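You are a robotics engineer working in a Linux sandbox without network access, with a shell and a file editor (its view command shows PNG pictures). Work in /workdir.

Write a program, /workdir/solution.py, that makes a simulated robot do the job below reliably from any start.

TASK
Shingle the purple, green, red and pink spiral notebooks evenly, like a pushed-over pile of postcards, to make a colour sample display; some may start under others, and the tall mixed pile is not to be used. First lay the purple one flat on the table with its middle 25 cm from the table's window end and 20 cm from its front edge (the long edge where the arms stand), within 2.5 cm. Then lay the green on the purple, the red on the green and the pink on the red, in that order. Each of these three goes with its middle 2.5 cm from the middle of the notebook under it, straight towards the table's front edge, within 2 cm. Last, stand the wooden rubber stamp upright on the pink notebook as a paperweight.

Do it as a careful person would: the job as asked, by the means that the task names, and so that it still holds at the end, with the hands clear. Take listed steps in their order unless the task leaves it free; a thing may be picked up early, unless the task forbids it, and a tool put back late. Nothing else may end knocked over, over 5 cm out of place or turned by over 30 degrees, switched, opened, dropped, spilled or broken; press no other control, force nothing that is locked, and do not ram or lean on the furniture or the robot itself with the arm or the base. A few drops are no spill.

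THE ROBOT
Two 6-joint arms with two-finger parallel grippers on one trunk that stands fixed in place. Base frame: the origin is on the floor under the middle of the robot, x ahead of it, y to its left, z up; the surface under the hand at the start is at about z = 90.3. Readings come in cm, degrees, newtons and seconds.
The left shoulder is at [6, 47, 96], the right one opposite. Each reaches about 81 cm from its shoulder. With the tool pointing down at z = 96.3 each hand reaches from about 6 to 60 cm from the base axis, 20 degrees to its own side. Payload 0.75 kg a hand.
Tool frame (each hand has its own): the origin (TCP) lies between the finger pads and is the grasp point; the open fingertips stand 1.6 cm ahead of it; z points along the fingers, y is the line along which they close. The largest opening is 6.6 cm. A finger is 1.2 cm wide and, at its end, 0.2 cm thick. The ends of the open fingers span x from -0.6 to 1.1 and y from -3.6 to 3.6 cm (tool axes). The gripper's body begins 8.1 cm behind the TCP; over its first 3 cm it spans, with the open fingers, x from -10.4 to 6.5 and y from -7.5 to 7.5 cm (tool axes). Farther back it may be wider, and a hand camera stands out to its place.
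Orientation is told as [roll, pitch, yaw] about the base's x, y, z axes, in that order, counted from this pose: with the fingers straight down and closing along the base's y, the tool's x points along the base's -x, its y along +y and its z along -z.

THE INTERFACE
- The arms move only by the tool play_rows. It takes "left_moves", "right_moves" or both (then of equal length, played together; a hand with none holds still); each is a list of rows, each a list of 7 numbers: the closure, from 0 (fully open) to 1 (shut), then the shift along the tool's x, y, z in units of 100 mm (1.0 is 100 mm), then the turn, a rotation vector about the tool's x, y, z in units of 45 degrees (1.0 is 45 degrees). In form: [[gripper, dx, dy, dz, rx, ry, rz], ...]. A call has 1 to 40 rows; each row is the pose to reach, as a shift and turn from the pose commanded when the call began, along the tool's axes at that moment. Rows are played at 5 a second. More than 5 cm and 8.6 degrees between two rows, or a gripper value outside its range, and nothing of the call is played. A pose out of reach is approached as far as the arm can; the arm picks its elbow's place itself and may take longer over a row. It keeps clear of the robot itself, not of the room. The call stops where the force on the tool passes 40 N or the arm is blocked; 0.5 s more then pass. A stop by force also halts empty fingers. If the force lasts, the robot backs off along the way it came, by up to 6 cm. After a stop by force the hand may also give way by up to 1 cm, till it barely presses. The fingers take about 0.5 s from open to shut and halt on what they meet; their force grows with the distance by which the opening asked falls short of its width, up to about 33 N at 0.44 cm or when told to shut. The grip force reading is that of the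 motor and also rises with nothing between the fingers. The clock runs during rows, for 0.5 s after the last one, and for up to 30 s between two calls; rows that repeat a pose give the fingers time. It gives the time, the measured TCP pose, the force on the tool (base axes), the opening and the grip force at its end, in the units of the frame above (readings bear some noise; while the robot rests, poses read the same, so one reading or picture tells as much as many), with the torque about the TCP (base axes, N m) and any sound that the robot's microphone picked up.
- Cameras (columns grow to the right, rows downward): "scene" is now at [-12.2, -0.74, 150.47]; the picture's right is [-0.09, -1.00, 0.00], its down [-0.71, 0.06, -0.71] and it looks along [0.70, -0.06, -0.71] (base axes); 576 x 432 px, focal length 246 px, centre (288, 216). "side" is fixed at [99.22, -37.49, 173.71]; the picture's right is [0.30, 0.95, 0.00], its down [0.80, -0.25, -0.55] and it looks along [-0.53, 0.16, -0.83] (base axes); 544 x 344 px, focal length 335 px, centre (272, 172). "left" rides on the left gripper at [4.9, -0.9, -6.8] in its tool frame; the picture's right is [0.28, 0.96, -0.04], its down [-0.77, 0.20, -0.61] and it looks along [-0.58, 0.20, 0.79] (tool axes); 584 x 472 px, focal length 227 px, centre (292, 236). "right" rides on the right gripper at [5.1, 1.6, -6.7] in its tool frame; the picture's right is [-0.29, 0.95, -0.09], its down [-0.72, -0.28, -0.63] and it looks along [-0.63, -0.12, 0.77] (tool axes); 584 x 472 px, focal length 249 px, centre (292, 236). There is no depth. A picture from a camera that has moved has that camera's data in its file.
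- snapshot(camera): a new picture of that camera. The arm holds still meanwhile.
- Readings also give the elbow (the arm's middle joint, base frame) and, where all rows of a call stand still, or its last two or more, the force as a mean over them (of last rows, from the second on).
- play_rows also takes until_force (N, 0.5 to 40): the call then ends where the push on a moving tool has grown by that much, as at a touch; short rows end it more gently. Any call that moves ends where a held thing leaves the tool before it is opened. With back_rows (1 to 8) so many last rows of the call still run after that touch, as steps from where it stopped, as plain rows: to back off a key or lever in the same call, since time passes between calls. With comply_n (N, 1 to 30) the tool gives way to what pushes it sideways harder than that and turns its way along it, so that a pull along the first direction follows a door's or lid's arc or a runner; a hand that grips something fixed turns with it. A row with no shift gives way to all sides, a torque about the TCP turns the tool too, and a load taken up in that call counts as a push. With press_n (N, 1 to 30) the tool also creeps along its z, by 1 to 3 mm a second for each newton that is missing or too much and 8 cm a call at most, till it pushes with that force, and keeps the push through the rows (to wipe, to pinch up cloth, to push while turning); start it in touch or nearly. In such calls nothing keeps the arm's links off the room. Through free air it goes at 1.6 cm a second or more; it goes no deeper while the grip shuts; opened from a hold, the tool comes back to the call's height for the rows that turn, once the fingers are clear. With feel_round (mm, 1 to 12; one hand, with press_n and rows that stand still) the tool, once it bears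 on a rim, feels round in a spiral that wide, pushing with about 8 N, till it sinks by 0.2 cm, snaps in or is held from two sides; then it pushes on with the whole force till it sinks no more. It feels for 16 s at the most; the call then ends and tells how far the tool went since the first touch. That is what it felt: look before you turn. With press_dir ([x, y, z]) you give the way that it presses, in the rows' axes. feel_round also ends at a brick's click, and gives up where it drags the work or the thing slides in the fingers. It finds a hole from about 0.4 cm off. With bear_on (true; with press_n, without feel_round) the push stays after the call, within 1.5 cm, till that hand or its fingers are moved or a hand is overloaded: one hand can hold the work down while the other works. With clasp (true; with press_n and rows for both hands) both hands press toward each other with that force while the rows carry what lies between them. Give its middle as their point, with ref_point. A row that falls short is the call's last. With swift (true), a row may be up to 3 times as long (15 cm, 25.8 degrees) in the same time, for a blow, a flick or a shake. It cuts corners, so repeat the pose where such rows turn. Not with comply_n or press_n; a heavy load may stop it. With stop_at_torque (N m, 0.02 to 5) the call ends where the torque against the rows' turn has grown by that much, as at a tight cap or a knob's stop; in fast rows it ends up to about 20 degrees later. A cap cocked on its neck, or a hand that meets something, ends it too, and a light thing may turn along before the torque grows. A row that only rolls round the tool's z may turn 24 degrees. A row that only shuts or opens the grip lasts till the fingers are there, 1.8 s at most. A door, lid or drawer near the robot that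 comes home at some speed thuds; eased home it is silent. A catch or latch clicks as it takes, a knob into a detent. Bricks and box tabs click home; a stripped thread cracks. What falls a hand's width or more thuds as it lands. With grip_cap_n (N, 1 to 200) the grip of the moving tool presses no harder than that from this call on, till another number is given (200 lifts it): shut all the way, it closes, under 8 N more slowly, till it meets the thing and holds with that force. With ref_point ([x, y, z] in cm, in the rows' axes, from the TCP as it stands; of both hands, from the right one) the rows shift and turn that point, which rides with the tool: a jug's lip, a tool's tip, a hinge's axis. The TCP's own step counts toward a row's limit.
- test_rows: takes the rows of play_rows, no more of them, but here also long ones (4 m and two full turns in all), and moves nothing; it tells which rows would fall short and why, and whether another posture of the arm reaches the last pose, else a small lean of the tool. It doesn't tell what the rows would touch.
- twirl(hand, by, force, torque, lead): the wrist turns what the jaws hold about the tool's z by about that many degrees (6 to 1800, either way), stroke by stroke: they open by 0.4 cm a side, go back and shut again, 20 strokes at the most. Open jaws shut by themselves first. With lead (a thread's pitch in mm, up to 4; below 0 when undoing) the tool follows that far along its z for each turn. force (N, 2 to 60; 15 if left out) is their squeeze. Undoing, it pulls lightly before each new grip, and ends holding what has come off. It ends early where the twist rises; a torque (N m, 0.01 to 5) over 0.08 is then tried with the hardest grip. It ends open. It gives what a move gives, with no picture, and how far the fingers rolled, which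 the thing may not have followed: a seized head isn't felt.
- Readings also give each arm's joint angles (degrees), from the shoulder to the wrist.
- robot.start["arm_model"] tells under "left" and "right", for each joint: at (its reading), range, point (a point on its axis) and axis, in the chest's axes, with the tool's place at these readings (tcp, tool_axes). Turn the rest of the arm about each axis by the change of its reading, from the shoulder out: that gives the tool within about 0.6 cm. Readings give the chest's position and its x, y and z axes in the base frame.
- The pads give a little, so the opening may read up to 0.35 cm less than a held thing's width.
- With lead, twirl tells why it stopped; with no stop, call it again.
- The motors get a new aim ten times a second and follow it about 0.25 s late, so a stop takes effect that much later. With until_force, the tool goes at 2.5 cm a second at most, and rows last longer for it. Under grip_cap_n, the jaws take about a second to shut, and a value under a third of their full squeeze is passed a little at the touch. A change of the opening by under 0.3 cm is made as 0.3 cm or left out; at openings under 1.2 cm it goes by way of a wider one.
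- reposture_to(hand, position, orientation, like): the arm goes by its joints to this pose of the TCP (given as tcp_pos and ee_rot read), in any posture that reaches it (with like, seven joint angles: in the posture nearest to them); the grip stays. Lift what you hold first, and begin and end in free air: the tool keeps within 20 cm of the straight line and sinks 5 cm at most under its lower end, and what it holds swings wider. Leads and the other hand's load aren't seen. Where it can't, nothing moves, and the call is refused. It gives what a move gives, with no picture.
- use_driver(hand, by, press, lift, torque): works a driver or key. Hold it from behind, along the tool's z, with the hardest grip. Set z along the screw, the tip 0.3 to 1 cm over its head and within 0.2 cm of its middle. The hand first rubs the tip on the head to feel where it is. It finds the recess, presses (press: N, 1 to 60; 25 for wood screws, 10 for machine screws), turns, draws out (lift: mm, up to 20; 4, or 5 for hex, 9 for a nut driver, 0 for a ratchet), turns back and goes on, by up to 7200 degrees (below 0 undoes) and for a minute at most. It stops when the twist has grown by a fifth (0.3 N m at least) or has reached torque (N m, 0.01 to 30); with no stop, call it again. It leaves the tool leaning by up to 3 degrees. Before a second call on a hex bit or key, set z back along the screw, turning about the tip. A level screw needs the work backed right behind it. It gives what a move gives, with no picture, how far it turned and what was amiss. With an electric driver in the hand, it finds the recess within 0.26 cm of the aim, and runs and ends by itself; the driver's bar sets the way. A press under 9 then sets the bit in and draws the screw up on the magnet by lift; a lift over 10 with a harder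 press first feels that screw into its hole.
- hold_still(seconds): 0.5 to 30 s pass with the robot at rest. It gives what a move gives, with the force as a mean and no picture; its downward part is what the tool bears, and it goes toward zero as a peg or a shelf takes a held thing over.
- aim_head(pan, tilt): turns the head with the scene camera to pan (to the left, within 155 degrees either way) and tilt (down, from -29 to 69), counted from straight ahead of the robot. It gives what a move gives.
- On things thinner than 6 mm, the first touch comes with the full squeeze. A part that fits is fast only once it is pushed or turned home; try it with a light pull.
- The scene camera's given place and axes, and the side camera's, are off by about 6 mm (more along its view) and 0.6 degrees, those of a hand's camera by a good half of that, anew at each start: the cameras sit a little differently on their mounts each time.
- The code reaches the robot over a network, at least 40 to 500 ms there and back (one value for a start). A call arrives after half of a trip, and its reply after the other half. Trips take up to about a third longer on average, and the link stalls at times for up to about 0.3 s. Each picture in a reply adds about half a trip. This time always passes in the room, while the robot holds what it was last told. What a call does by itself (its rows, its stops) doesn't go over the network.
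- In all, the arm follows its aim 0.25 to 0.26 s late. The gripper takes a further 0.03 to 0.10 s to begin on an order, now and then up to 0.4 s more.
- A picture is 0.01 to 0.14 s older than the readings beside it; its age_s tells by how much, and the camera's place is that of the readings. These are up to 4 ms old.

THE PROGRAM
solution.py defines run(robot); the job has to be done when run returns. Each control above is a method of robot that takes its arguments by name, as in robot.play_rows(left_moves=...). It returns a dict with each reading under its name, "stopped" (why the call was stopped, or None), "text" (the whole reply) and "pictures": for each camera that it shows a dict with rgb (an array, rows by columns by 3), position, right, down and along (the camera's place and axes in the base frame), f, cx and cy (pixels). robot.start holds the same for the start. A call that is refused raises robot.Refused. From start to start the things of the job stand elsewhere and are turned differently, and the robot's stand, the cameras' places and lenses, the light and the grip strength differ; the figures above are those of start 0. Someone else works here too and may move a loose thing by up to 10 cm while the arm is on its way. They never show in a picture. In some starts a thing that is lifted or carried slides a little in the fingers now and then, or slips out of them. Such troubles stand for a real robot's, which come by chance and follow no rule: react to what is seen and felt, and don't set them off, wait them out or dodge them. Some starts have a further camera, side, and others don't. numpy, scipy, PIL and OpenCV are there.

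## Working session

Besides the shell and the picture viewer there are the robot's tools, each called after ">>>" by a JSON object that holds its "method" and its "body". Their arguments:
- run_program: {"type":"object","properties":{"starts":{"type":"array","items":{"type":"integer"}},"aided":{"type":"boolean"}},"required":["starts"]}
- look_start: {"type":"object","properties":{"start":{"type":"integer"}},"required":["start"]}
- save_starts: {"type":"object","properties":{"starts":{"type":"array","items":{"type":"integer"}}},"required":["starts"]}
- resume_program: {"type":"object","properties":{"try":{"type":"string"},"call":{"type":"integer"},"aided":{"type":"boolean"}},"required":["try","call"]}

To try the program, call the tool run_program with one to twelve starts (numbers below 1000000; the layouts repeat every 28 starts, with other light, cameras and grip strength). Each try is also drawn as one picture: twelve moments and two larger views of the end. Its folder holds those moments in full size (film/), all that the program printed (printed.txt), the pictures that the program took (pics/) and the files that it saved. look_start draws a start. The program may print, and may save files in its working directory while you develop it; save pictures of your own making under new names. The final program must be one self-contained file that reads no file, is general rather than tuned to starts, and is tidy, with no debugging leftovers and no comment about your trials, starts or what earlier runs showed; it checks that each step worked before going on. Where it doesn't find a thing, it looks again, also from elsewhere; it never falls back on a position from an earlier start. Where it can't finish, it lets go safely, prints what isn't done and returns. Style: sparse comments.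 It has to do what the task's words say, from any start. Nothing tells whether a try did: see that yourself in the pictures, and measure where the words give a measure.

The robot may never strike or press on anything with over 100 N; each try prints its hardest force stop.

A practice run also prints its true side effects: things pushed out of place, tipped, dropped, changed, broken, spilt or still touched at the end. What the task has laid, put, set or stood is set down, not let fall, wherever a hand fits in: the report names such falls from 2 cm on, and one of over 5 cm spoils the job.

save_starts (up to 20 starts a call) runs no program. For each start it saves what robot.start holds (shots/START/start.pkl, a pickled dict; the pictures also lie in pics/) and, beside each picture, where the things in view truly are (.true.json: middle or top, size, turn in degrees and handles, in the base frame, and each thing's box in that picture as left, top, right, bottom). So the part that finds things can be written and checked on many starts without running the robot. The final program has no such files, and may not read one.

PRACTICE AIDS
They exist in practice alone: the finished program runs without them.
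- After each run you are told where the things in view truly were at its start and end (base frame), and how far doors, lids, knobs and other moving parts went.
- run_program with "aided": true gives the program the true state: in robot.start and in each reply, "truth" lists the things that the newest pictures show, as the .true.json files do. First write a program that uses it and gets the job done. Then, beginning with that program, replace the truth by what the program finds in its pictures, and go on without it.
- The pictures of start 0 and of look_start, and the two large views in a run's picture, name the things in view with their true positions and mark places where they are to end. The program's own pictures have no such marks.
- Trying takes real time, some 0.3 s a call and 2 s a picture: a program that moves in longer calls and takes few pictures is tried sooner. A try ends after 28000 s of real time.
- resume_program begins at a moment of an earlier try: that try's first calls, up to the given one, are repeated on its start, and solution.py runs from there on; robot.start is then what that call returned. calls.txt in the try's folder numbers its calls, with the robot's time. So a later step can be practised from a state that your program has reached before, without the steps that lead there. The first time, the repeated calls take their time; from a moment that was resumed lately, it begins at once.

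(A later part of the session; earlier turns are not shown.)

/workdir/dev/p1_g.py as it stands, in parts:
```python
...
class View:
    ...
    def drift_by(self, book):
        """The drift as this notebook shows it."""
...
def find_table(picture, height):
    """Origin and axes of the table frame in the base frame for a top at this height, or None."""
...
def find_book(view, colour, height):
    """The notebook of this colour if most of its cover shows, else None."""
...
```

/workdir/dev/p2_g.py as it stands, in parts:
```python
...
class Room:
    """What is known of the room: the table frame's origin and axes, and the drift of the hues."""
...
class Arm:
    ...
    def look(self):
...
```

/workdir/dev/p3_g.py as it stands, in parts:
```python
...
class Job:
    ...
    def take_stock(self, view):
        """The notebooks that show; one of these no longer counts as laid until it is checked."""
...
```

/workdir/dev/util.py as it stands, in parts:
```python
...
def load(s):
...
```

```bash
cd /workdir/dev; cat p1.py
```

```text
"""Shingle four spiral notebooks and stand the rubber stamp on top.

The notebooks are wider than the jaws, so each is slid over the table's front edge,
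pinched by its faces and let down on the display from the lower finger.

Lengths are in cm and angles in degrees. The table frame has its origin on the top at the
front corner of the window end, x away from the front edge, y to the left and z up.
"""
from contextlib import contextmanager, suppress
from dataclasses import dataclass, replace
from functools import cached_property
from itertools import takewhile

import cv2
import numpy as np
from scipy import ndimage
from scipy.optimize import least_squares
from scipy.spatial.transform import Rotation

X, Y, Z = np.eye(3)

ORDER = ("purple", "green", "red", "pink")
LENGTH, WIDTH, THICK = 12.4, 8.0, 0.8
FIRST_PLACE = np.array([20.0, -25.0, THICK])
SHINGLE_STEP = np.array([-2.5, 0.0, THICK])
BRINK, TOUCHING = 2.6, 0.7
FRONT = np.arange(-58.0, -9.0, 0.2)
MOST_STEPS, MOST_SETBACKS = 70, 9

COVER = (-6.0, 6.0, 3.7)
LABEL = (-4.65, -2.58, 2.33)
HUES = {"purple": (258, 335), "violet": (258, 304), "pink": (308, 344), "red": (344, 373),
        "green": (105, 178), "wood": (15, 46)}
USUAL_HUE = {"pink": 332.5, "red": 353.5}
ROUGH_HEIGHT, TABLE_THICK = 90.0, 2.2
BOOK_AREA, STAMP_AREA, CELL = (-10.0, 56.0, -62.0, 8.0), (1.5, 56.0, -62.0, -1.5), 0.34

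KNOB_HEIGHT, KNOB_RADIUS = 6.3, 1.42
NECK_HEIGHT, NECK_RADIUS = 3.9, 0.62

DOWN = np.diag([-1.0, 1.0, -1.0])
FINGERTIP = np.array([0.3, 0.0, 1.6])
WRIST, SAG = 20.0, 0.3
OPEN = 6.6
FINGER = np.array([[[0.83, 3.42, 1.6], [1.46, 4.68, -1.4]], [[-0.12, 3.27, 1.6], [0.76, 3.27, 1.6]],
                   [[-1.15, 3.55, -1.3], [-0.12, 3.27, 1.6]]])
FINGER_EDGES = np.concatenate([FINGER, FINGER[:, ::-1] * [1, -1, 1]])


class Trouble(Exception):
    """A step did not work out."""


class Lost(Trouble):
    """A thing is not where it was."""


def turn(vector):
    return Rotation.from_rotvec(vector, degrees=True).as_matrix()


def turn_of(matrix):
    return Rotation.from_matrix(matrix).as_rotvec(degrees=True)


def norm(vector):
    return float(np.linalg.norm(vector))


def wrap(angle, period=360.0):
    return (angle + period / 2) % period - period / 2


def square(middle, half):
    return middle[0] - half, middle[0] + half, middle[1] - half, middle[1] + half


def grid(area, height, cell):
    x, y = np.mgrid[area[0]:area[1]:cell, area[2]:area[3]:cell]
    return np.dstack([x, y, np.full_like(x, height)])


def peak(points, score):
    return points.reshape(-1, 3)[score.argmax()]


def box_edges(near, far, half):
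    corners = np.array([[far, half, 0], [far, -half, 0], [near, -half, 0], [near, half, 0]])
    return np.stack([corners, np.roll(corners, -1, axis=0)], axis=1)


@dataclass(frozen=True, eq=False)
class Camera:
    position: np.ndarray
    axes: np.ndarray
    focal: float
    centre: np.ndarray

    @classmethod
    def of(cls, picture):
        axes = np.column_stack([picture["right"], picture["down"], picture["along"]])
        centre = np.array([picture["cx"], picture["cy"]]) - 0.5
        return cls(np.array(picture["position"], float), axes, picture["f"], centre)

    def within(self, origin, axes):
        return replace(self, position=axes.T @ (self.position - origin), axes=axes.T @ self.axes)

    def carried(self, origin, axes):
        return replace(self, position=origin + axes @ self.position, axes=axes @ self.axes)

    def project(self, points):
        local = (points - self.position) @ self.axes
        return local[..., :2] / np.maximum(local[..., 2:], 0.5) * self.focal + self.centre

    def sample(self, image, points):
        return cv2.remap(image, self.project(points).astype(np.float32), None, cv2.INTER_LINEAR)

    def behind(self, point, height):
        """The point at this height on the same line of sight."""
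        ray = point - self.position
        return point + ray * (height - point[..., 2:]) / ray[..., 2:]


class View:
    """A picture with its camera in the table frame; drift is how far the light shifts the reddish hues."""

    def __init__(self, rgb, camera, drift=0.0):
        self.rgb = cv2.GaussianBlur(np.asarray(rgb, np.float32), (0, 0), 0.6)
        self.camera, self.drift = camera, drift

    @cached_property
    def white(self):
        table = self.camera.sample(self.rgb, grid((1, 66, -66, -1), 0.0, 0.5)).reshape(-1, 3)
        table = table[table.min(axis=1) > np.maximum(0.55 * table.max(axis=1), 25)]
        if len(table) < 50:
            return np.percentile(self.rgb, 85, axis=(0, 1)).astype(np.float32) + 1
        table = table[table[:, 1] > 0.6 * np.percentile(table[:, 1], 80)]
        unclipped = table[table.max(axis=1) < 250]
        if len(unclipped) > 0.03 * len(table):
            table = unclipped
        return np.median(table, axis=0)

    @cached_property
    def brightness(self):
        return (self.rgb / self.white).max(axis=2)

    @cached_property
    def paleness(self):
        saturation = self.hue_and_chroma[1] / (self.brightness + 0.01)
        return np.clip((0.4 - saturation) / 0.2, 0, 1)

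    @cached_property
    def hue_and_chroma(self):
        balanced = self.rgb / self.white
        # Burnt-out parts of the table have lost the colour cast.
        chroma = np.minimum(np.ptp(balanced, axis=2), 2 * np.ptp(self.rgb, axis=2) / self.white.mean())
        return cv2.cvtColor(balanced, cv2.COLOR_RGB2HSV)[..., 0], chroma

    def drift_by(self, book):
        """The drift as this notebook shows it."""
        if book.colour not in USUAL_HUE:
            return self.drift
        hue, chroma = self.hue_and_chroma
        corners = self.camera.project(book.edges()[:4, 0]).astype(np.int32)
        inside = cv2.fillConvexPoly(np.zeros_like(hue), corners, 1.0)
        drifts = wrap(hue[inside * chroma > 0.25] - USUAL_HUE[book.colour])
        drifts = drifts[abs(drifts - self.drift) < 15]
        return float(np.median(drifts)) if len(drifts) > 50 else self.drift

    def tint(self, colour):
        hue, chroma = self.hue_and_chroma
        low, high = HUES[colour]
        drift = 0.0 if colour in ("green", "wood") else self.drift
        outside = np.abs(wrap(hue - drift - (low + high) / 2)) - (high - low) / 2
        return np.clip(0.5 - outside / 6, 0, 1) * chroma

    def mask(self, colour):
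        return np.clip((self.tint(colour) - 0.07) / 0.12, 0, 1)


def normals_of(segments):
    along = segments[:, 1] - segments[:, 0]
    return along[:, ::-1] * [1, -1] / (np.linalg.norm(along, axis=1, keepdims=True) + 1e-9)


def find_steps(image, segments, reach, least, count):
    """Where the image falls most steeply across each segment, and whether it falls enough."""
    along = np.linspace(0.1, 0.9, count)[:, None]
    bases = segments[:, None, 0] * (1 - along) + segments[:, None, 1] * along
    across = np.arange(-1.5 * reach - 2, 1.5 * reach + 2.1, 0.25)
    lines = bases[:, :, None] + across[:, None] * normals_of(segments)[:, None, None]
    values = ndimage.map_coordinates(image, [lines[..., 1], lines[..., 0]], order=1, mode="nearest")
    blur = 4 * max(0.8, reach / 6)
    fall = -2.5 * blur * ndimage.gaussian_filter1d(values, blur, order=1, mode="nearest")
    fall[..., np.abs(across) > reach] = 0
    best = fall.argmax(axis=2)
    points = np.take_along_axis(lines, best[..., None, None], axis=2)[:, :, 0]
    inside = ((points > 3) & (points < np.array(image.shape[::-1]) - 4)).all(axis=2)
    return points, inside & (fall.max(axis=2) > least) & (np.abs(across[best]) < reach - 0.2)


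def fit_edges(outline, spread, stages, count=20, guess=0.0):
    """Fit the parameters of outline(), which gives pixel segments, to edges in images.

    Returns the parameters and the share of each segment that lies on an edge.
    """
    spread = np.array(spread, float)
    found = np.zeros(len(spread)) + guess

    def gaps(parameters):
        segments = outline(parameters)
        return np.einsum("ijk,ik->ij", points - segments[:, None, 0], normals_of(segments))

    for image, reach, least in stages:
        points, seen = find_steps(image, outline(found), reach, least, count)
        scale = max(0.5, reach / 6)
        found = least_squares(lambda p: np.append(gaps(p)[seen] / scale, p / spread), found,
                              loss="cauchy", x_scale=spread, max_nfev=25).x
    return found, (seen & (np.abs(gaps(found)) < 1.2)).mean(axis=1)


@dataclass(frozen=True, eq=False)
class Book:
    """A notebook: the middle of its cover, and the heading from its label to its other end."""
    colour: str
    top: np.ndarray
    heading: float
    labelled: bool
    slope: float = 0.0

    @property
    def skew(self):
        return wrap(self.heading, 180.0)

    @property
    def askew(self):
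        return abs(self.skew) > 15

    @property
    def ahead(self):
        return turn(self.skew * Z) @ X

    @property
    def near_edge(self):
        return self.top - self.ahead * LENGTH / 2

    @property
    def wrist_place(self):
        return self.near_edge - WRIST * self.ahead

    @property
    def brink(self):
        """How near the front edge the middle must lie for a finger to get underneath."""
        return np.interp(abs(self.skew), [65, 90], [BRINK, 1.2])

    @property
    def axes(self):
        return turn(self.slope * Y) @ turn(self.heading * Z)

    def edges(self):
        boxes = [box_edges(*COVER)] + [box_edges(*LABEL)[:, ::-1]] * self.labelled
        return self.top + np.concatenate(boxes) @ self.axes.T

    def shifted(self, by, heading=0.0):
        return replace(self, top=self.top + by, heading=self.heading + heading)

    def squared_at(self, top):
        return self.shifted(top - self.top, -self.skew)

    def gap_to(self, other):
        """The gap between the two notebooks, seen from above; below zero where they overlap."""
        sides = np.vstack([self.axes.T[:2], other.axes.T[:2]])
        reach = (abs(sides @ self.axes) + abs(sides @ other.axes)) @ [LENGTH / 2, WIDTH / 2, 0]
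        return (abs((self.top - other.top) @ sides.T) - reach).max(axis=-1)

    def spot_near(self, point, inset):
        half = np.array([LENGTH / 2 - inset, WIDTH / 2 - inset, 0])
        return self.top + self.axes @ np.clip((point - self.top) @ self.axes, -half, half)

    def beyond_rim(self, points):
        local = abs((points - self.top) @ self.axes)
        return np.maximum(local[..., 0] - LENGTH / 2, local[..., 1] - WIDTH / 2)


def find_table(picture, height):
    """Origin and axes of the table frame in the base frame for a top at this height, or None."""
    camera = Camera.of(picture)
    grey = cv2.GaussianBlur(np.asarray(picture["rgb"], np.float32).mean(axis=2), (0, 0), 0.6)
    points = grid((5.0, 95.0, -45.0, 65.0), height, 0.5)
    grey = np.minimum(grey / np.float32(np.percentile(camera.sample(grey, points), 85) + 1e-3), 0.7)

    def corner(yaw):
        top = camera.sample(grey, points @ turn(yaw * Z).T)
        ahead = ndimage.gaussian_filter1d(top, 1.5, axis=0, order=1)
        aside = -ndimage.gaussian_filter1d(top, 1.5, axis=1, order=1)
        score = np.minimum(ndimage.uniform_filter1d(ahead, 81, axis=1, origin=40, mode="constant"),
                           ndimage.uniform_filter1d(aside, 61, axis=0, origin=-30, mode="constant"))
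        return score.max(), yaw, turn(yaw * Z) @ (peak(points, score) + 1.5 * X)

    _, yaw, origin = max((corner(yaw) for yaw in np.arange(-20.0, 20.1, 1.0)), key=lambda c: c[0])
    # The head looks at the front face, so the outline there is the underside's edge.
    edges = np.array([[[0, -60, -TABLE_THICK], [0, 0, -TABLE_THICK]], [[0, 0, 0], [55, 0, 0]]])

    def frame(p):
        return origin + [p[0], p[1], 0], turn((yaw + p[2]) * Z)

    def outline(p):
        return camera.within(*frame(p)).project(np.stack([edges[0], edges[1] @ turn(p[3] * Z)]))

    found, share = fit_edges(outline, (3, 3, 3, 2), [(grey, 6, 0.1), (grey, 3, 0.1)], count=50)
    return frame(found) if share.min() > 0.35 else None


PATTERN_GRID = grid((-8.5, 8.51, -8.5, 8.51), 0.0, CELL)


def cover_pattern(heading):
    """Weights over a notebook's plain half, labelled half, label and surroundings."""
    along, across, _ = np.moveaxis(PATTERN_GRID @ turn(heading * Z), 2, 0)

    def inside(box, margin=0.0):
        return (along > box[0] - margin) & (along < box[1] + margin) & (abs(across) < box[2] + margin)

    cover = inside(COVER) & ~inside(LABEL, 0.2)
    parts = cover & (along > 0), cover & (along < -1), inside(LABEL, -0.2), inside(COVER, 1.0) & ~inside(COVER)
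    return [(part / part.sum()).astype(np.float32) for part in parts]


def mean_under(image, weights):
    return cv2.filter2D(image, -1, weights, borderType=cv2.BORDER_CONSTANT)


def find_book(view, colour, height):
    """The notebook of this colour if most of its cover shows, else None."""
    points = grid(BOOK_AREA, height, CELL)
    own, violet = (view.camera.sample(view.mask(name), points) for name in (colour, "violet"))
    pale = view.camera.sample(view.paleness, points)
    # The purple cover is half violet and half nearly pink.
    near_half = 0.2 * own + 0.8 * violet if colour == "purple" else own - violet
    foreign = own + 8 * violet if colour == "pink" else own
    best, book = 0.58, None
    find_book.score = 0  #DEV
    for heading in range(0, 360, 9):
        far, near, label, around = cover_pattern(heading)
        blank, stained = mean_under(pale, label), mean_under((1 - own) * (1 - pale), label)
        filled = 0.4 * mean_under(own, far) + 0.6 * mean_under(near_half, near)
        score = filled * (0.9 + 0.1 * blank - 0.3 * stained) - 0.3 * mean_under(foreign, around)
        find_book.score = max(find_book.score, score.max())  #DEV
        if score.max() > best:
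            labelled = bool(blank.flat[score.argmax()] > 0.5)
            find_book.blank = blank.flat[score.argmax()]  #DEV
            best, book = score.max(), Book(colour, peak(points, score), float(heading), labelled)
    return book and track_book(view, book)


def track_book(view, book):
    """The notebook's place in the head's view, from a near guess; None if it is not there."""
    def outline(p):
        moved = book.shifted([p[0], p[1], 0], p[2])
        return view.camera.project(moved.top + (1 + p[3]) * (moved.edges() - moved.top))

    tint, spread = view.tint(book.colour), (2, 2, 10, 0.01)
    found, _ = fit_edges(lambda p: outline(p)[:4], spread, [(tint, 7, 0.05), (tint, 4, 0.05)])
    found, share = fit_edges(outline, spread, [(tint, 3.5, 0.05), (tint, 2.5, 0.05)], guess=found)
    track_book.share = share  #DEV
    fits = max(share.mean(), share[:4].mean()) > 0.45 and abs(found[3]) < 0.2
    return book.shifted([found[0], found[1], 0], found[2]) if fits else None


def edge_shares(view, book):
    """How much of an end and of a side of the notebook shows just where it is expected."""
    _, seen = find_steps(view.tint(book.colour), view.camera.project(book.edges()[:4]), 3, 0.05, 20)
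    note("shares", book.colour, seen.mean(axis=1))  #DEV
    return seen.mean(axis=1).reshape(2, 2).max(axis=0)


def lies_there(view, book):
    return edge_shares(view, book).min() > 0.4


def end_shows(view, book):
    return edge_shares(view, book)[0] > 0.75


def refit(view, book, height):
    book = replace(book, top=view.camera.behind(book.top, height))
    return track_book(view, book) or book


def bare_patch(view, colour, upper, others):
    """Middle and width of the widest part that shows of the notebook under this one."""
    cell = 0.2
    points = grid(square(upper.top, 15), upper.top[2], cell)
    beyond = upper.beyond_rim(points)
    tint = view.camera.sample(view.tint(colour), points)
    for book in upper, *others:
        tint *= book.beyond_rim(view.camera.behind(points, book.top[2])) > 0
    bare = tint > np.maximum(0.4 * ndimage.maximum_filter(tint, 15), 0.06)
    depth = ndimage.distance_transform_edt(bare, cell)
    depth[beyond > 1.5 * depth + 1] = 0
    middle = peak(points, ndimage.gaussian_filter(depth, 4))
    return view.camera.behind(middle, upper.top[2] - THICK), 2 * depth.max()


def guess_piles(view, showing):
    """For each notebook that shows, the hidden one that peeps out from under it."""
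    beneath = {}
    for colour in ORDER:
        uppers = [book for book in showing.values() if book.colour not in beneath]
        if uppers and colour not in showing:
            upper = max(uppers, key=lambda book: bare_patch(view, colour, book, showing.values())[1])
            beneath[upper.colour] = colour
    return beneath


def mount_by_fingers(view, mount):
    """A hand camera's true place in the tool frame, from the outline of the open fingers."""
    def shifted(p):
        return replace(mount, position=mount.position + p)

    dark = 1 - np.minimum(view.brightness, 0.7)
    found, share = fit_edges(lambda p: shifted(p).project(FINGER_EDGES), (0.3, 0.3, 0.3),
                             [(dark, reach, 0.08) for reach in (28, 12, 4)], count=12)
    mount_by_fingers.info = found, share  #DEV
    return shifted(found) if min(share[:3].mean(), share[3:].mean()) > 0.6 else None


def error_by_book(view, pose, book):
    """Shift and turn from this pose to the true one, by the hand's view of a known notebook, or None."""
    view.drift = view.drift_by(book)
    mount = view.camera.within(pose.position, pose.axes)
    edges, spread = book.edges(), (1, 1, 1, 3, 3, 3)
    tint, mask = view.tint(book.colour), view.mask(book.colour)

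    def outline(p):
        return mount.carried(pose.position + p[:3], turn(p[3:]) @ pose.axes).project(edges)

    shifts = grid(square((0, 0), 7), 0.0, 0.5).reshape(-1, 1, 3) @ view.camera.axes.T
    far, near, label, around = cover_pattern(book.heading)
    weights = far + near - around - 0.3 * book.labelled * label
    score = view.camera.sample(2 * mask - 1, book.top + PATTERN_GRID.reshape(-1, 3) - shifts) @ weights.ravel()
    stages = [(mask, reach, 0.3) for reach in (30, 16, 7)] + [(tint, reach, 0.06) for reach in (4, 2.5)]
    found, share = fit_edges(outline, spread, stages, guess=np.r_[peak(shifts, score), 0, 0, 0])
    error_by_book.coarse = peak(shifts, score)  #DEV
    error_by_book.info = found, share, edges, mount.carried(pose.position + found[:3], turn(found[3:]) @ pose.axes)  #DEV
    # The spiral may hide one edge.
    return found if np.sort(share)[1:].mean() > 0.65 else None


def handle_edges(foot, eye):
    """The outline of the stamp's neck and knob as seen from this point."""
    neck, knob = foot + NECK_HEIGHT * Z, foot + KNOB_HEIGHT * Z
    right = np.cross(knob - eye, Z)
    up = np.cross(right, knob - eye)
    right, up = right / norm(right), up / norm(up)
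    arc = [knob + KNOB_RADIUS * (np.sin(a) * right + np.cos(a) * up) for a in np.radians(np.linspace(-108, 108, 10))]
    points = np.array([neck - NECK_RADIUS * right, *arc, neck + NECK_RADIUS * right])
    return np.stack([points[:-1], points[1:]], axis=1)


def find_stamp(view, floor=0.0, area=STAMP_AREA, doubt=0.01):
    """The foot of the upright stamp, or None; doubt is how far off the floor's height may be."""
    points, wood = grid(area, floor, 0.25), view.mask("wood")

    def at(height):
        return view.camera.sample(wood, points + height * Z)

    knob = at(KNOB_HEIGHT)
    handle = np.mean([at(height) for height in np.linspace(2.0, KNOB_HEIGHT + 1.0, 8)], axis=0)
    score = handle - 0.4 * (np.roll(knob, 12, axis=1) + np.roll(knob, -12, axis=1) + at(KNOB_HEIGHT + 2.6))
    score = ndimage.gaussian_filter(score, 1.2)
    find_stamp.score = score.max()  #DEV
    if score.max() < 0.5:
        return None
    foot = peak(points, score)
    edges = handle_edges(foot, view.camera.position)
    size = view.camera.focal / norm(foot + KNOB_HEIGHT * Z - view.camera.position)
    found, share = fit_edges(lambda p: view.camera.project(edges + p), (1.5, 1.5, doubt),
                             [(view.tint("wood"), max(2.5, part * size), 0.04) for part in (0.6, 0.3, 0.1)], count=4)
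    find_stamp.info = found, share.mean(), view.camera.project(edges + found)  #DEV
    return foot + found
```

View /workdir/runs/048_start553/film.png

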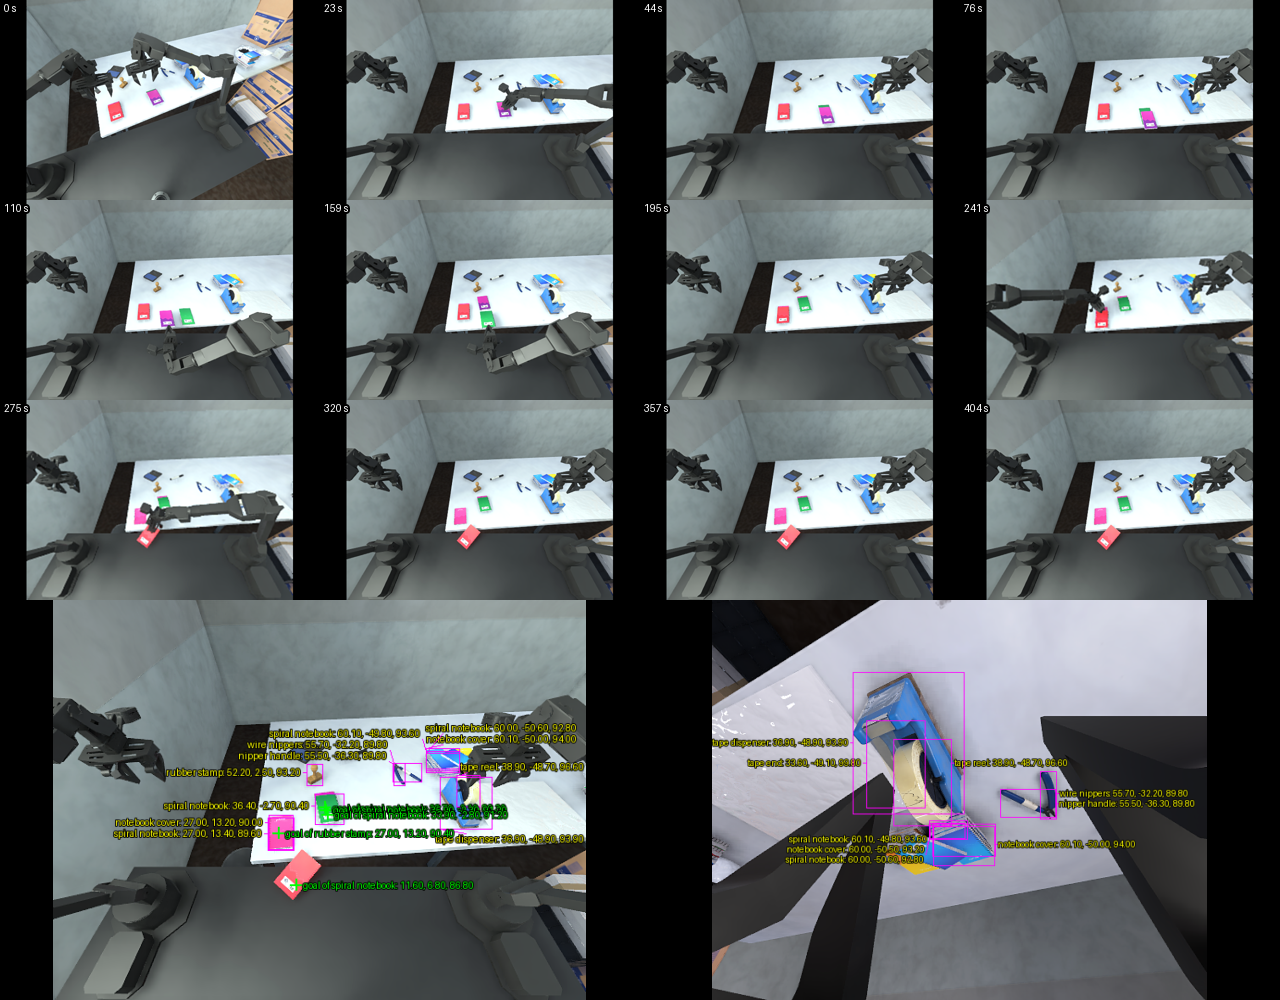

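```bash
cd /workdir; ls runs/048_start553/pics | grep png | tr '\n' ' '; echo; sed -n 195,270p runs/048_start553/calls.txt | cut -c1-150
```

```text
000_left.png 000_right.png 000_scene.png 000_side.png 005_scene.png 006_scene.png 008_right.png 011_scene.png 013_right.png 014_scene.png 017_right.png 022_scene.png 027_scene.png 030_right.png 036_scene.png 041_scene.png 044_right.png 050_scene.png 055_scene.png 058_right.png 064_scene.png 069_scene.png 072_right.png 081_scene.png 086_scene.png 090_right.png 099_scene.png 115_scene.png 117_right.png 122_scene.png 126_scene.png 129_right.png 138_scene.png 143_scene.png 153_scene.png 156_left.png 157_scene.png 160_left.png 164_scene.png 168_scene.png 172_left.png 179_scene.png 183_scene.png 186_left.png 189_scene.png 193_scene.png 196_left.png 203_scene.png 207_scene.png 247_scene.png 250_left.png 253_scene.png 257_left.png 260_scene.png 263_left.png 266_scene.png 270_left.png 273_scene.png 276_left.png 279_scene.png 283_left.png 286_scene.png 289_left.png 292_scene.png 295_left.png 298_scene.png 302_left.png 305_scene.png 308_left.png 
195 260.2 s play_rows
196 261.0 s play_rows
197 261.8 s play_rows
198 262.6 s play_rows
199 263.3 s play_rows
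200 264.1 s play_rows
201 264.9 s play_rows
202 265.7 s play_rows
203 266.7 s play_rows
204 267.5 s play_rows
205 268.3 s play_rows
206 269.1 s play_rows
207 269.9 s play_rows
208 270.7 s play_rows
209 271.5 s play_rows
210 272.2 s play_rows
211 273.0 s play_rows
212 273.8 s play_rows
213 274.6 s play_rows
214 275.4 s play_rows
215 276.2 s play_rows
216 277.0 s play_rows
217 277.7 s play_rows
218 278.6 s play_rows
219 279.4 s play_rows
220 280.2 s play_rows
221 281.0 s play_rows
222 284.2 s play_rows
223 284.2 s snapshot
224 289.4 s play_rows
225 290.1 s play_rows
226 290.2 s snapshot
227 292.1 s play_rows
228 295.8 s play_rows
229 295.9 s snapshot
230 301.0 s play_rows
231 301.8 s play_rows
232 302.6 s play_rows
233 302.7 s snapshot
234 304.5 s play_rows
235 308.3 s play_rows
236 308.4 s snapshot
237 313.5 s play_rows
238 314.3 s play_rows
239 314.4 s snapshot
240 316.1 s play_rows
241 319.9 s play_rows
242 319.9 s snapshot
243 325.0 s play_rows
244 325.8 s play_rows
245 326.6 s play_rows
246 326.6 s snapshot
247 328.5 s play_rows
248 332.3 s play_rows
249 332.4 s snapshot
250 337.6 s play_rows
251 338.4 s play_rows
252 338.5 s snapshot
253 340.4 s play_rows
254 344.1 s play_rows
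255 344.2 s snapshot
256 349.3 s play_rows
257 350.1 s play_rows
258 350.9 s play_rows
259 351.0 s snapshot
260 352.8 s play_rows
261 356.8 s play_rows
262 356.9 s snapshot
263 362.1 s play_rows
264 362.9 s play_rows
265 363.0 s snapshot
266 364.8 s play_rows
267 368.6 s play_rows
268 368.6 s snapshot
269 373.7 s play_rows
270 374.5 s play_rows
```

```bash
cd /workdir/dev; cat sq.py
```

```text
# crops of head pictures: sq.py run start cols scale n...
import sys,cv2,numpy as np,glob
r,s,cols,k=int(sys.argv[1]),sys.argv[2],int(sys.argv[3]),float(sys.argv[4]);box=list(map(int,sys.argv[5].split(',')))
ims=[]
for n in sys.argv[6:]:
    im=cv2.imread(f'/workdir/runs/{r:03d}_start{s}/pics/{int(n):03d}_scene.png')[box[1]:box[3],box[0]:box[2]]
    im=cv2.resize(im,None,fx=k,fy=k,interpolation=cv2.INTER_CUBIC);cv2.putText(im,n,(3,14),0,.5,(0,0,0),2);ims.append(im)
while len(ims)%cols: ims.append(0*ims[0])
cv2.imwrite('/tmp/a.png',np.vstack([np.hstack(ims[i:i+cols]) for i in range(0,len(ims),cols)]))
```

```bash
cd /workdir/dev; python3 sq.py 48 553 4 2.6 180,190,310,330 143 153 157 164 168 179 183 189 193 203 207 247
```

```text
(no output)
```

View /tmp/a.png

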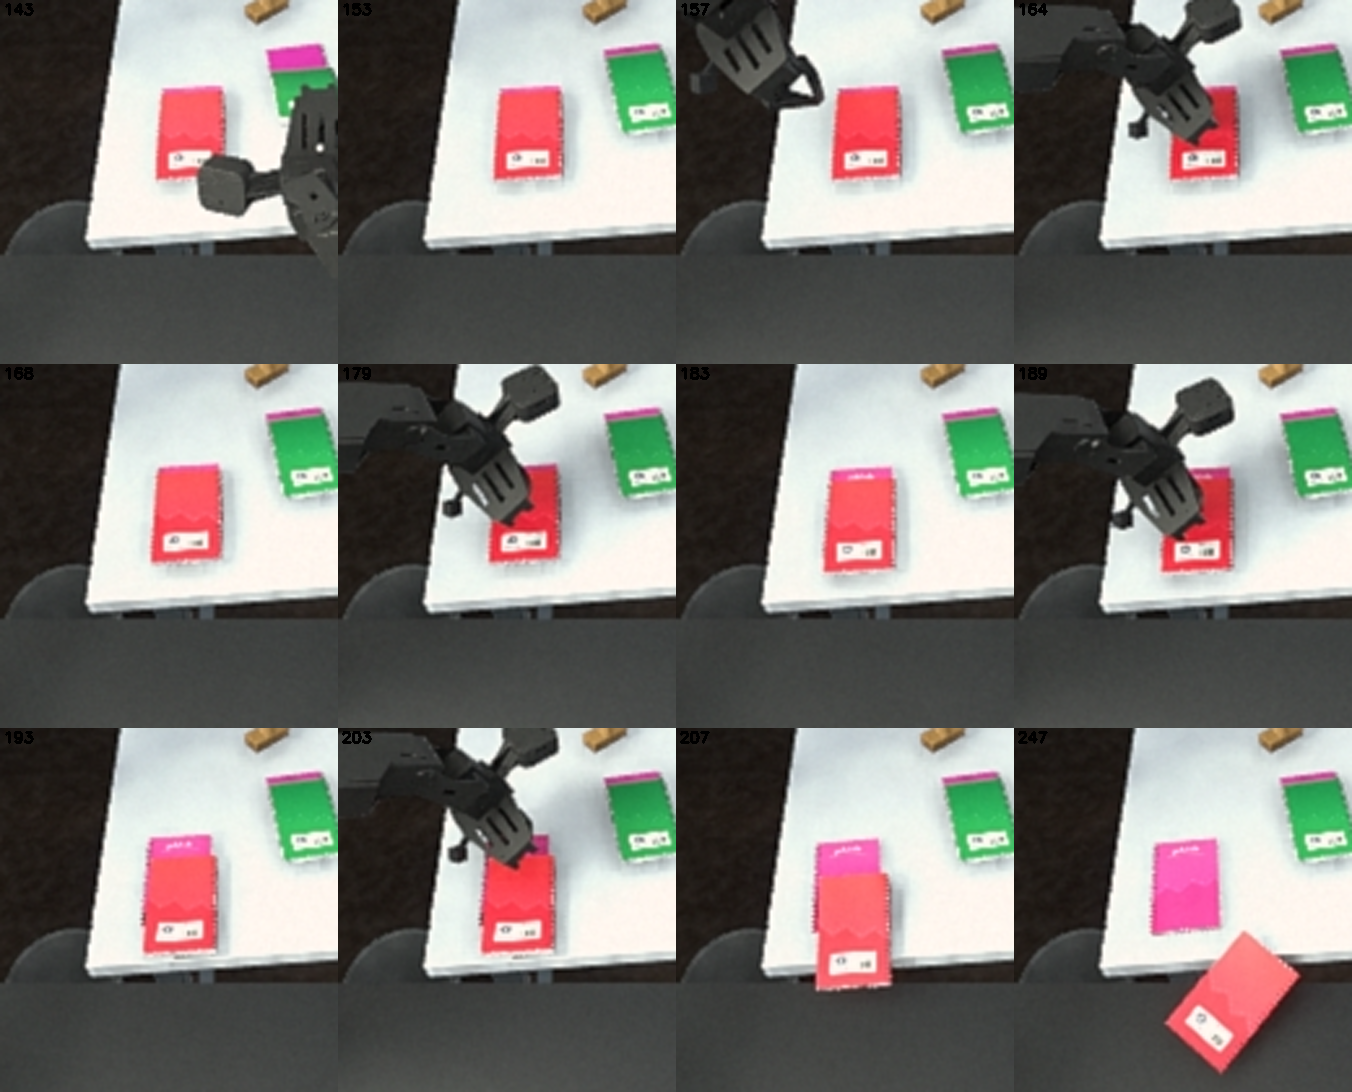

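View /workdir/runs/048_start544/film.png

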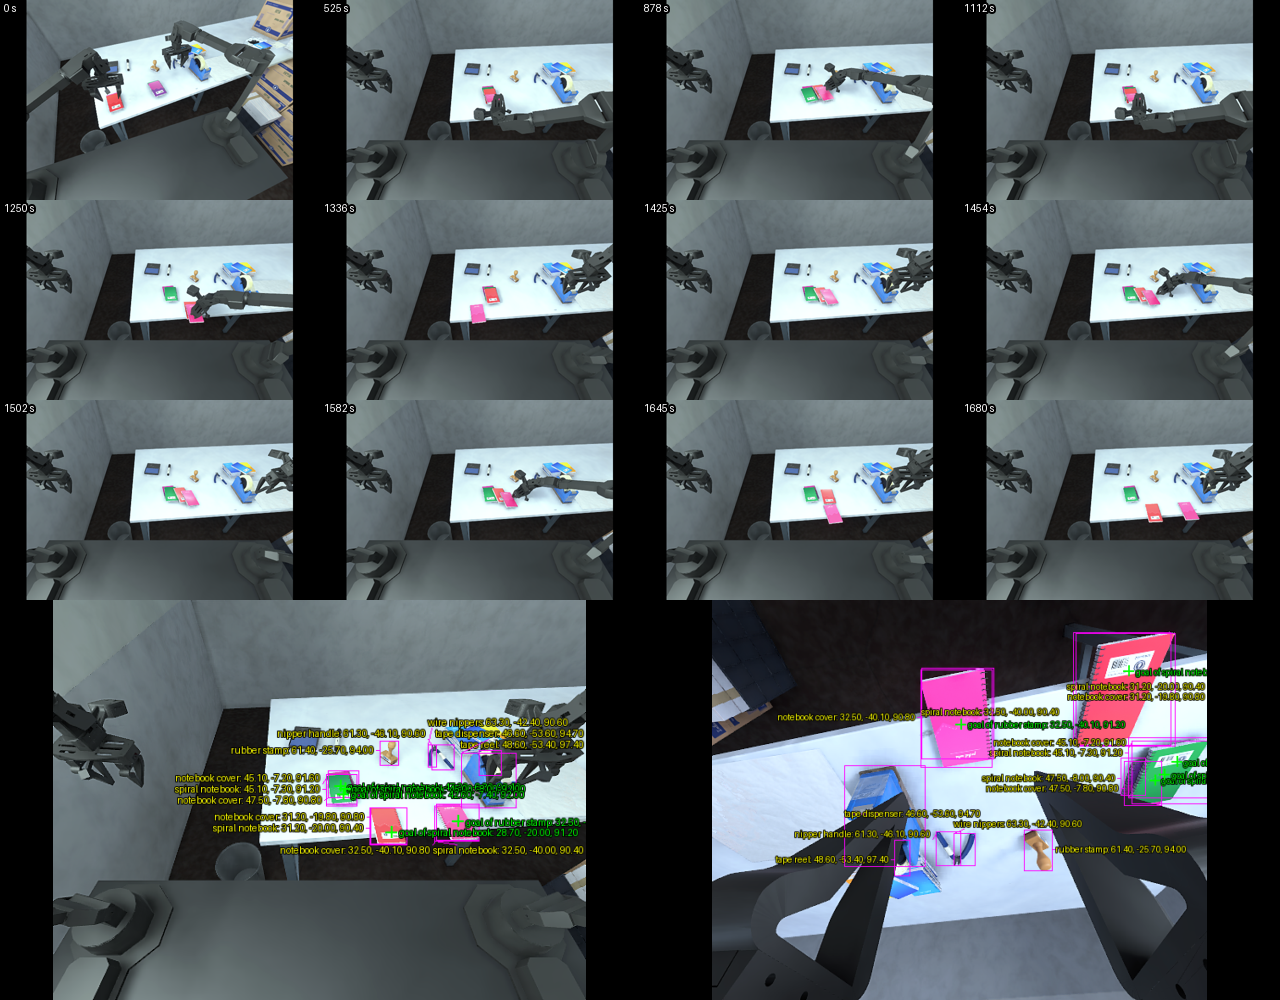

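```bash
cd /workdir; cat runs/048_start544/printed.txt; ls runs/048_start544/pics | grep png | sed 's/.png//; s/_scene/s/; s/_right/R/; s/_left/L/' | sort -n | tr '\n' ' ' | cut -c1-1200
```

```text
Setback: the pink notebook is not where it was
Setback: the right arm stopped: out of reach
Setback: the right arm stopped: out of reach
Setback: the right arm stopped: out of reach
Not done: laying the red notebook, laying the pink notebook, standing the stamp on top.
000L 000R 000_side 000s 005s 006s 008R 011s 013R 019s 024s 027R 032s 037s 040R 046s 050s 054R 065s 081s 083R 087s 091s 095R 103s 108s 118s 121R 126s 130s 133R 138s 142s 145R 149s 153s 156R 159s 163s 166R 178s 182s 192s 195R 198s 202s 205R 218s 221s 229s 273s 277s 281s 284R 287s 289R 290s 293R 297s 301s 328s 334s 338s 341R 342s 345R 349s 353s 356R 359s 363s 366R 369s 373s 376R 385s 389s 398s 401R 410s 413s 421s 465s 468R 469s 472R 476s 480s 483R 497s 499R 513s 515R 522s 532s 534R 541s 545s 548R 559s 563s 572s 575R 585s 588s 596s 637s 642s 646s 649R 673s 675R 676s 679R 683s 687s 690R 694s 698s 701R 702s 704R 722s 725R 749s 800s 806s 810s 813R 816s 820s 823R 828s 832s 835R 842s 846s 854s 856R 860s 864s 867R 874s 877s 885s 925s 928R 929s 932R 936s 940s 943R 957s 983s 988s 992s 995R 1002s 1012s 1014R 1021s 1025s 1028R 1035s 1039s 1048s 1051R 1054s 1058s 1061R 1071s 1075s 1083s 1124s 1129s 1133s 1136R 1137s 1140R 1144s 1148s 1172s 1177s 1181s 1210s 1215s 1219s 1242s 1245R 1246s 1248R 1252s 1256s 1283s 1286R 1287s 1289R 1314s 1317R 1320s 1324s 1327R 1331s 
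```

```bash
cd /workdir/dev; python3 sq.py 48 544 4 2.4 215,180,355,320 178 182 192 202 218 221 229 273 277 410 413 421
```

```text
(no output)
```

View /tmp/a.png

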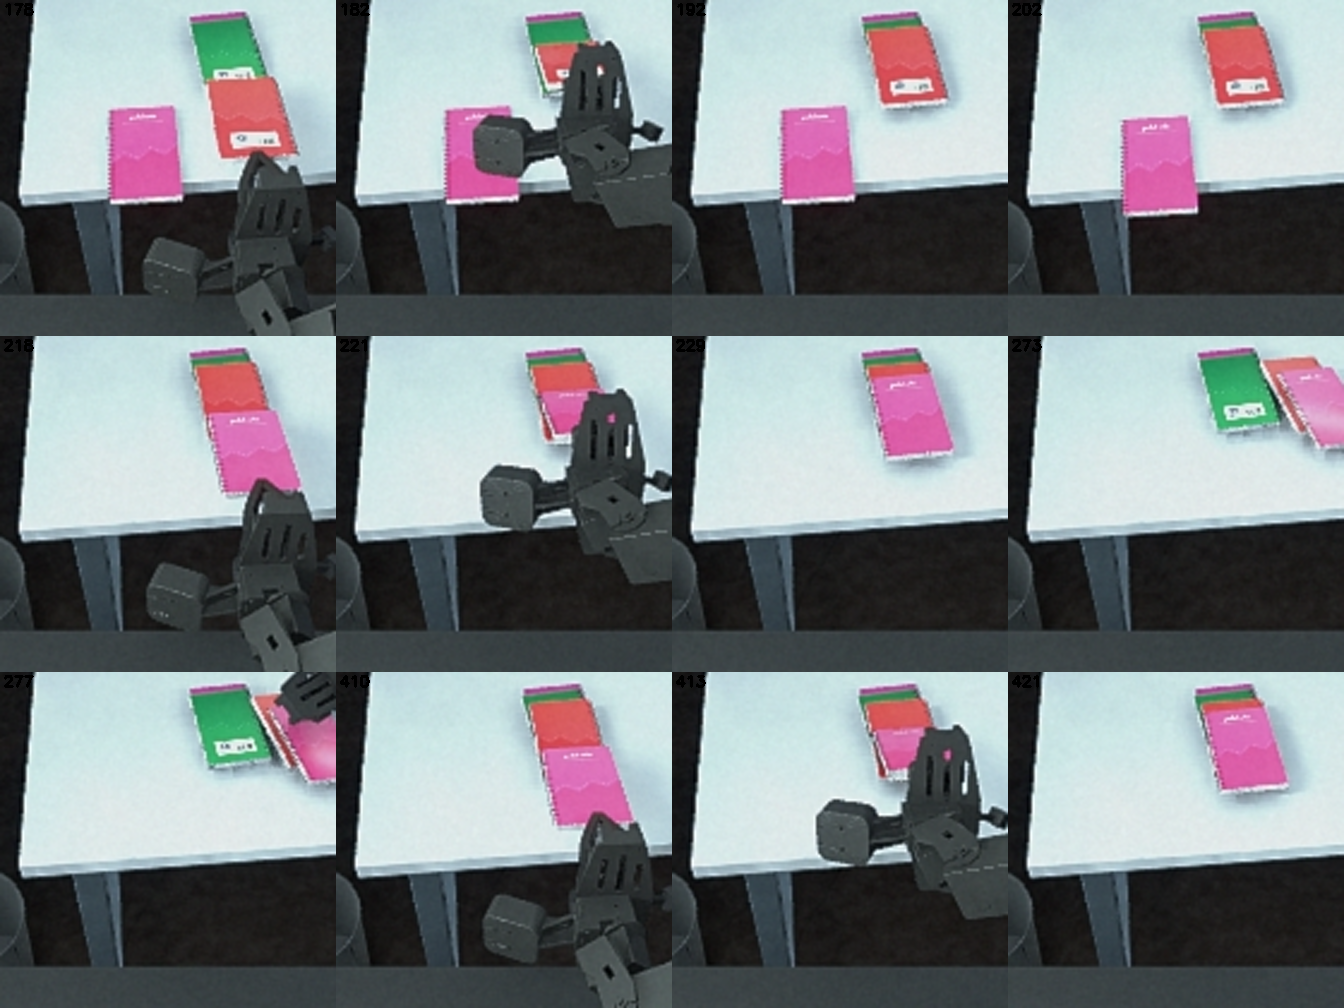

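```bash
cd /workdir/dev; sed -n 1,200p build.py | head -60; ls *.py | tr '\n' ' '; cat spy.py 2>/dev/null | head -80
```

```text
import sys,re
dev=len(sys.argv)>1
s=''
for f in ('p1','p2','p3'):
    for l in open(f'/workdir/dev/{f}.py'):
        if re.match(r'from p\d import',l): continue
        if l.rstrip().endswith('#DEV') and not dev: continue
        s+=l
if dev: s+=open('/workdir/dev/spy.py').read()
for f in sys.argv[2:]: s+=open(f).read()
open('/workdir/solution.py','w').write(s)
compile(s,'solution.py','exec');print(len(s.splitlines()),'lines')
base0.py build.py dist.py dv.py e1.py e2.py e3.py e4.py e5.py e6.py e7.py ed.py fin.py final_25.py final_27.py final_39.py final_48.py lint.py ls.py lv.py mont.py p1.py p1_c.py p1_d.py p1_e.py p1_f.py p1_g.py p2.py p2_b.py p2_d.py p2_e.py p2_f.py p2_g.py p2_old.py p3.py p3_b.py p3_c.py p3_d.py p3_e.py p3_f.py p3_g.py p3_old.py peek.py q.py r519.py r526.py res.py rp.py sl.py spy.py sq.py st.py summ.py summ2.py t1.py t10.py t11.py t12.py t13.py t14.py t15.py t16.py t17.py t18.py t19.py t2.py t20.py t21.py t22.py t23.py t24.py t25.py t26.py t27.py t28.py t29.py t3.py t30.py t31.py t32.py t33.py t4.py t40.py t41.py t42.py t43.py t5.py t6.py t7.py t8.py t9.py t_ik.py tl.py util.py w0.py w1.py w2.py w3.py w4.py w5.py 

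import pickle, time
np.set_printoptions(precision=2, suppress=True, linewidth=250)
SPY = []


class Spy:
    def __init__(s, robot):
        s.r = robot; s.start = robot.start; s.log = []; s.f = open('notes.txt', 'w'); s.t = 0; s.frame = None; s.before = None
        SPY.append(s); s.add('start', {}, robot.start); s.cpu = time.process_time()

    def things(s, o):
        tr = o.get('truth') or []
        if s.frame is None and tr:
            tab = [t for t in tr if 'table' in t['name']][0]; zt = tab['top'][2]
            top = sorted([t for t in tr if t['name'] == 'spiral notebook' and zt + .7 < t['centre'][2] < zt + 2], key=lambda t: t['centre'][1])
            if len(top) == 2:
                v = np.array(top[1]['centre']) - top[0]['centre']; v[2] = 0; v /= np.linalg.norm(v); u = np.array([v[1], -v[0], 0])
                s.frame = np.array(tab['top']) - 28 * u + 25 * v, np.column_stack([u, v, Z])
                note('true frame', s.frame[0], np.degrees(np.arctan2(u[1], u[0])))
        if s.frame is None: return []
        yaw = np.degrees(np.arctan2(s.frame[1][1, 0], s.frame[1][0, 0]))
        return [(t['name'][0], s.frame[1].T @ (np.array(t['centre']) - s.frame[0]), wrap(t['yaw'] - yaw + 90, 180), t['tilt']) for t in tr if t['name'] in ('spiral notebook', 'rubber stamp') and (s.frame[1].T @ (np.array(t['centre']) - s.frame[0]))[1] > -62]

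    def add(s, name, k, o):
        s.t = o.get('time_s', s.t)
        keep = dict(o)
        keep['pictures'] = {c: {**p, 'rgb': cv2.imencode('.png', np.ascontiguousarray(p['rgb']))[1]} for c, p in (o.get('pictures') or {}).items()}
        s.log.append((name, k, keep))
        if o.get('stopped'): note('STOPPED', o['stopped'])
        for w in ('thud', 'sound', 'hear'):
            if w in o.get('text', '') and name != 'start':
                note('SOUND', [l for l in o['text'].splitlines() if w in l]); break
        if o.get('pictures'):
            s.now = s.things(o)
            new = [t for t in s.now if not any(norm(t[1] - b[1]) < .25 and abs(t[2] - b[2]) < 2 and t[0] == b[0] for b in s.before or [])]
            s.before = (s.before or [])[-40:] + new
            if new: note('   truth', *[f"{t[0]}{t[1].round(1)} y{t[2]:.0f} t{t[3]}" for t in new])

    def __getattr__(s, name):
        f = getattr(s.r, name)
        if name == 'Refused': return f
        def call(**k):
            o = f(**k); s.add(name, k, o); return o
        return call

    def save(s):
        note('cpu', time.process_time() - s.cpu); s.f.close()
        pickle.dump(s.log, open('log.pkl', 'wb'))


def note(*a):
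    s = SPY[-1]
    print(len(s.log) - 1, '%.0fs' % s.t, *[np.round(v, 2) if isinstance(v, (float, np.floating, np.ndarray)) or (isinstance(v, list) and v and isinstance(v[0], float)) else v for v in a], file=s.f, flush=True)


def state(arm, tag):
    o = arm.reply
    note(tag, arm.name, 'tip', arm.pose.tip, 'F', o[arm.name + '_wrist_force'], 'open', o[arm.name + '_opening'])


def draw(view, segments):
    k = 2
    im = cv2.resize(view.rgb.clip(0, 255).astype(np.uint8)[..., ::-1], None, fx=k, fy=k)
    for a, b in segments:
        cv2.line(im, tuple(np.clip((a + .5) * k, -9999, 9999).astype(int).tolist()), tuple(np.clip((b + .5) * k, -9999, 9999).astype(int).tolist()), (0, 255, 255), 1)
    cv2.imwrite('d%03d.jpg' % (len(SPY[-1].log) - 1), im)


def seen(view, book, tag):
    near = sorted([t for t in SPY[-1].now if t[0] == 's'], key=lambda t: norm((t[1] + .4 * Z - book.top) * [1, 1, 3]))
    err = ('err', book.top - .4 * Z - near[0][1], wrap(book.heading - near[0][2], 180)) if near else ()
    note(tag, book.colour, book.top, book.heading, track_book.share, *err)
    draw(view, view.camera.project(book.edges()))
```

```bash
cd /workdir/dev; cat > t44.py <<'E'
import sys,json,cv2,numpy as np,builtins
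np.set_printoptions(precision=2,suppress=True)
import p1,p2,p3
from p3 import *
for m in (p1,p2,p3):
    m.note=lambda *a:print('   ',*a); m.seen=lambda v,b,t:print('   ',t,b.colour,b.top,round(b.heading,1)); m.draw=m.state=lambda *a:None
def pic(d,n,c='scene'):
    j=json.load(open(f'{d}/pics/{n:03d}_{c}.json')); j['rgb']=cv2.imread(f'{d}/pics/{n:03d}_{c}.png')[...,::-1].copy(); return j
if __name__=='__main__':
    d='/workdir/runs/048_start544'
    print({k:v for k,v in pic(d,5).items() if k!='rgb'})
E
python3 t44.py
```

```text
{'position': [-12.42, 0.0, 150.05], 'right': [0.0009, -1.0, 0.0], 'down': [-0.7427, -0.0007, -0.6696], 'along': [0.6696, 0.0006, -0.7427], 'f': 275.4, 'cx': 288.0, 'cy': 216.0, 'age_s': 0.025}
```

```bash
cd /workdir/dev; cat > t45.py <<'E'
from t44 import *
d='/workdir/runs/048_start544'
for h in (89.5,90,90.5):
    print('HEIGHT',h)
    j=Job.__new__(Job); j.room=Room(); j.missed=[]; j.levelled=True; j.laid=[]
    j.room.table=find_table(pic(d,5),h)
    v=j.look(pic(d,5)); b=find_book(v,'red',1.6); j.room.drift=v.drift_by(b); print('drift',j.room.drift)
    j.beneath={'red':'pink'}
    for n,c in (81,'purple'),(118,'green'),(192,'red'),(229,'pink'):
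        if j.laid:
            j.beneath.pop(c,None); j.beneath[c]=j.laid[-1].colour
        v=j.look(pic(d,n)); loose=j.take_stock(v); print(n,{k:b.top for k,b in loose.items()},[b.colour for b in j.laid])
        j.laid.append(loose[c])
E
python3 t45.py
```

```text
HEIGHT 89.5
drift 3.36700439453125
    locate purple [ 19.88 -25.2    0.8 ] 2.1
    locate green [  4.36 -39.35   0.8 ] -0.2
81 {'purple': array([ 19.88, -25.2 ,   0.8 ]), 'green': array([  4.36, -39.35,   0.8 ]), 'red': array([ 12.22, -11.25,   1.6 ])} []
    strip purple 1.6 1.4114684243433302
    locate green [ 17.67 -25.24   1.6 ] 3.5
    locate red [ 12.23 -11.24   1.6 ] -0.1
118 {'green': array([ 17.67, -25.24,   1.6 ]), 'red': array([ 12.23, -11.24,   1.6 ])} ['purple']
    strip green 1.2000000000000002 1.6932116893789295
    locate red [ 15.18 -25.48   2.4 ] 1.8
    locate pink [  4.28 -13.86   0.8 ] 179.0
192 {'red': array([ 15.18, -25.48,   2.4 ]), 'pink': array([  4.28, -13.86,   0.8 ])} ['purple', 'green']
    strip red 9.732420048477152 2.0324265291784185
    locate pink [ 14.54 -26.09   0.8 ] 182.3
229 {'pink': array([ 14.54, -26.09,   0.8 ]), 'red': array([  3.34, -16.02,   2.4 ])} ['purple', 'green']
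HEIGHT 90
drift 3.380462646484375
    locate purple [ 19.71 -24.99   0.8 ] 2.2
    locate green [  4.31 -39.02   0.8 ] -0.1
81 {'purple': array([ 19.71, -24.99,   0.8 ]), 'green': array([  4.31, -39.02,   0.8 ]), 'red': array([ 12.1 , -11.15,   1.6 ])} []
    strip purple 1.6 1.4086101619969333
    locate green [ 17.5  -25.02   1.6 ] 3.5
    locate red [ 12.11 -11.15   1.6 ] -0.0
118 {'green': array([ 17.5 , -25.02,   1.6 ]), 'red': array([ 12.11, -11.15,   1.6 ])} ['purple']
    strip green 1.2000000000000002 1.6792759492880378
    locate red [ 15.02 -25.26   2.4 ] 1.8
    locate pink [  4.22 -13.75   0.8 ] 179.1
192 {'red': array([ 15.02, -25.26,   2.4 ]), 'pink': array([  4.22, -13.75,   0.8 ])} ['purple', 'green']
    strip red 9.600000000000001 2.0107321237614526
    locate pink [ 14.4  -25.87   0.8 ] 2.4
229 {'pink': array([ 14.4 , -25.87,   0.8 ]), 'red': array([  3.21, -15.8 ,   2.4 ])} ['purple', 'green']
HEIGHT 90.5
drift 3.4024658203125
    locate purple [ 19.53 -24.78   0.8 ] 2.1
    locate green [  4.26 -38.69   0.8 ] -0.2
81 {'purple': array([ 19.53, -24.78,   0.8 ]), 'green': array([  4.26, -38.69,   0.8 ]), 'red': array([ 11.97, -11.06,   1.6 ])} []
    strip purple 1.6492422502470645 1.3917276065322717
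    locate green [ 17.33 -24.81   1.6 ] 3.5
    locate red [ 11.98 -11.05   1.6 ] -0.0
118 {'green': array([ 17.33, -24.81,   1.6 ]), 'red': array([ 11.98, -11.05,   1.6 ])} ['purple']
    strip green 1.2000000000000002 1.6621220879527232
    locate red [ 14.87 -25.05   2.4 ] 1.8
    locate pink [  4.17 -13.63   0.8 ] 179.0
192 {'red': array([ 14.87, -25.05,   2.4 ]), 'pink': array([  4.17, -13.63,   0.8 ])} ['purple', 'green']
    strip red 8.809086218218097 2.0063028490528234
    locate pink [ 14.26 -25.65   0.8 ] 2.4
229 {'pink': array([ 14.26, -25.65,   0.8 ]), 'red': array([  2.66, -16.39,   2.4 ])} ['purple', 'green']
```

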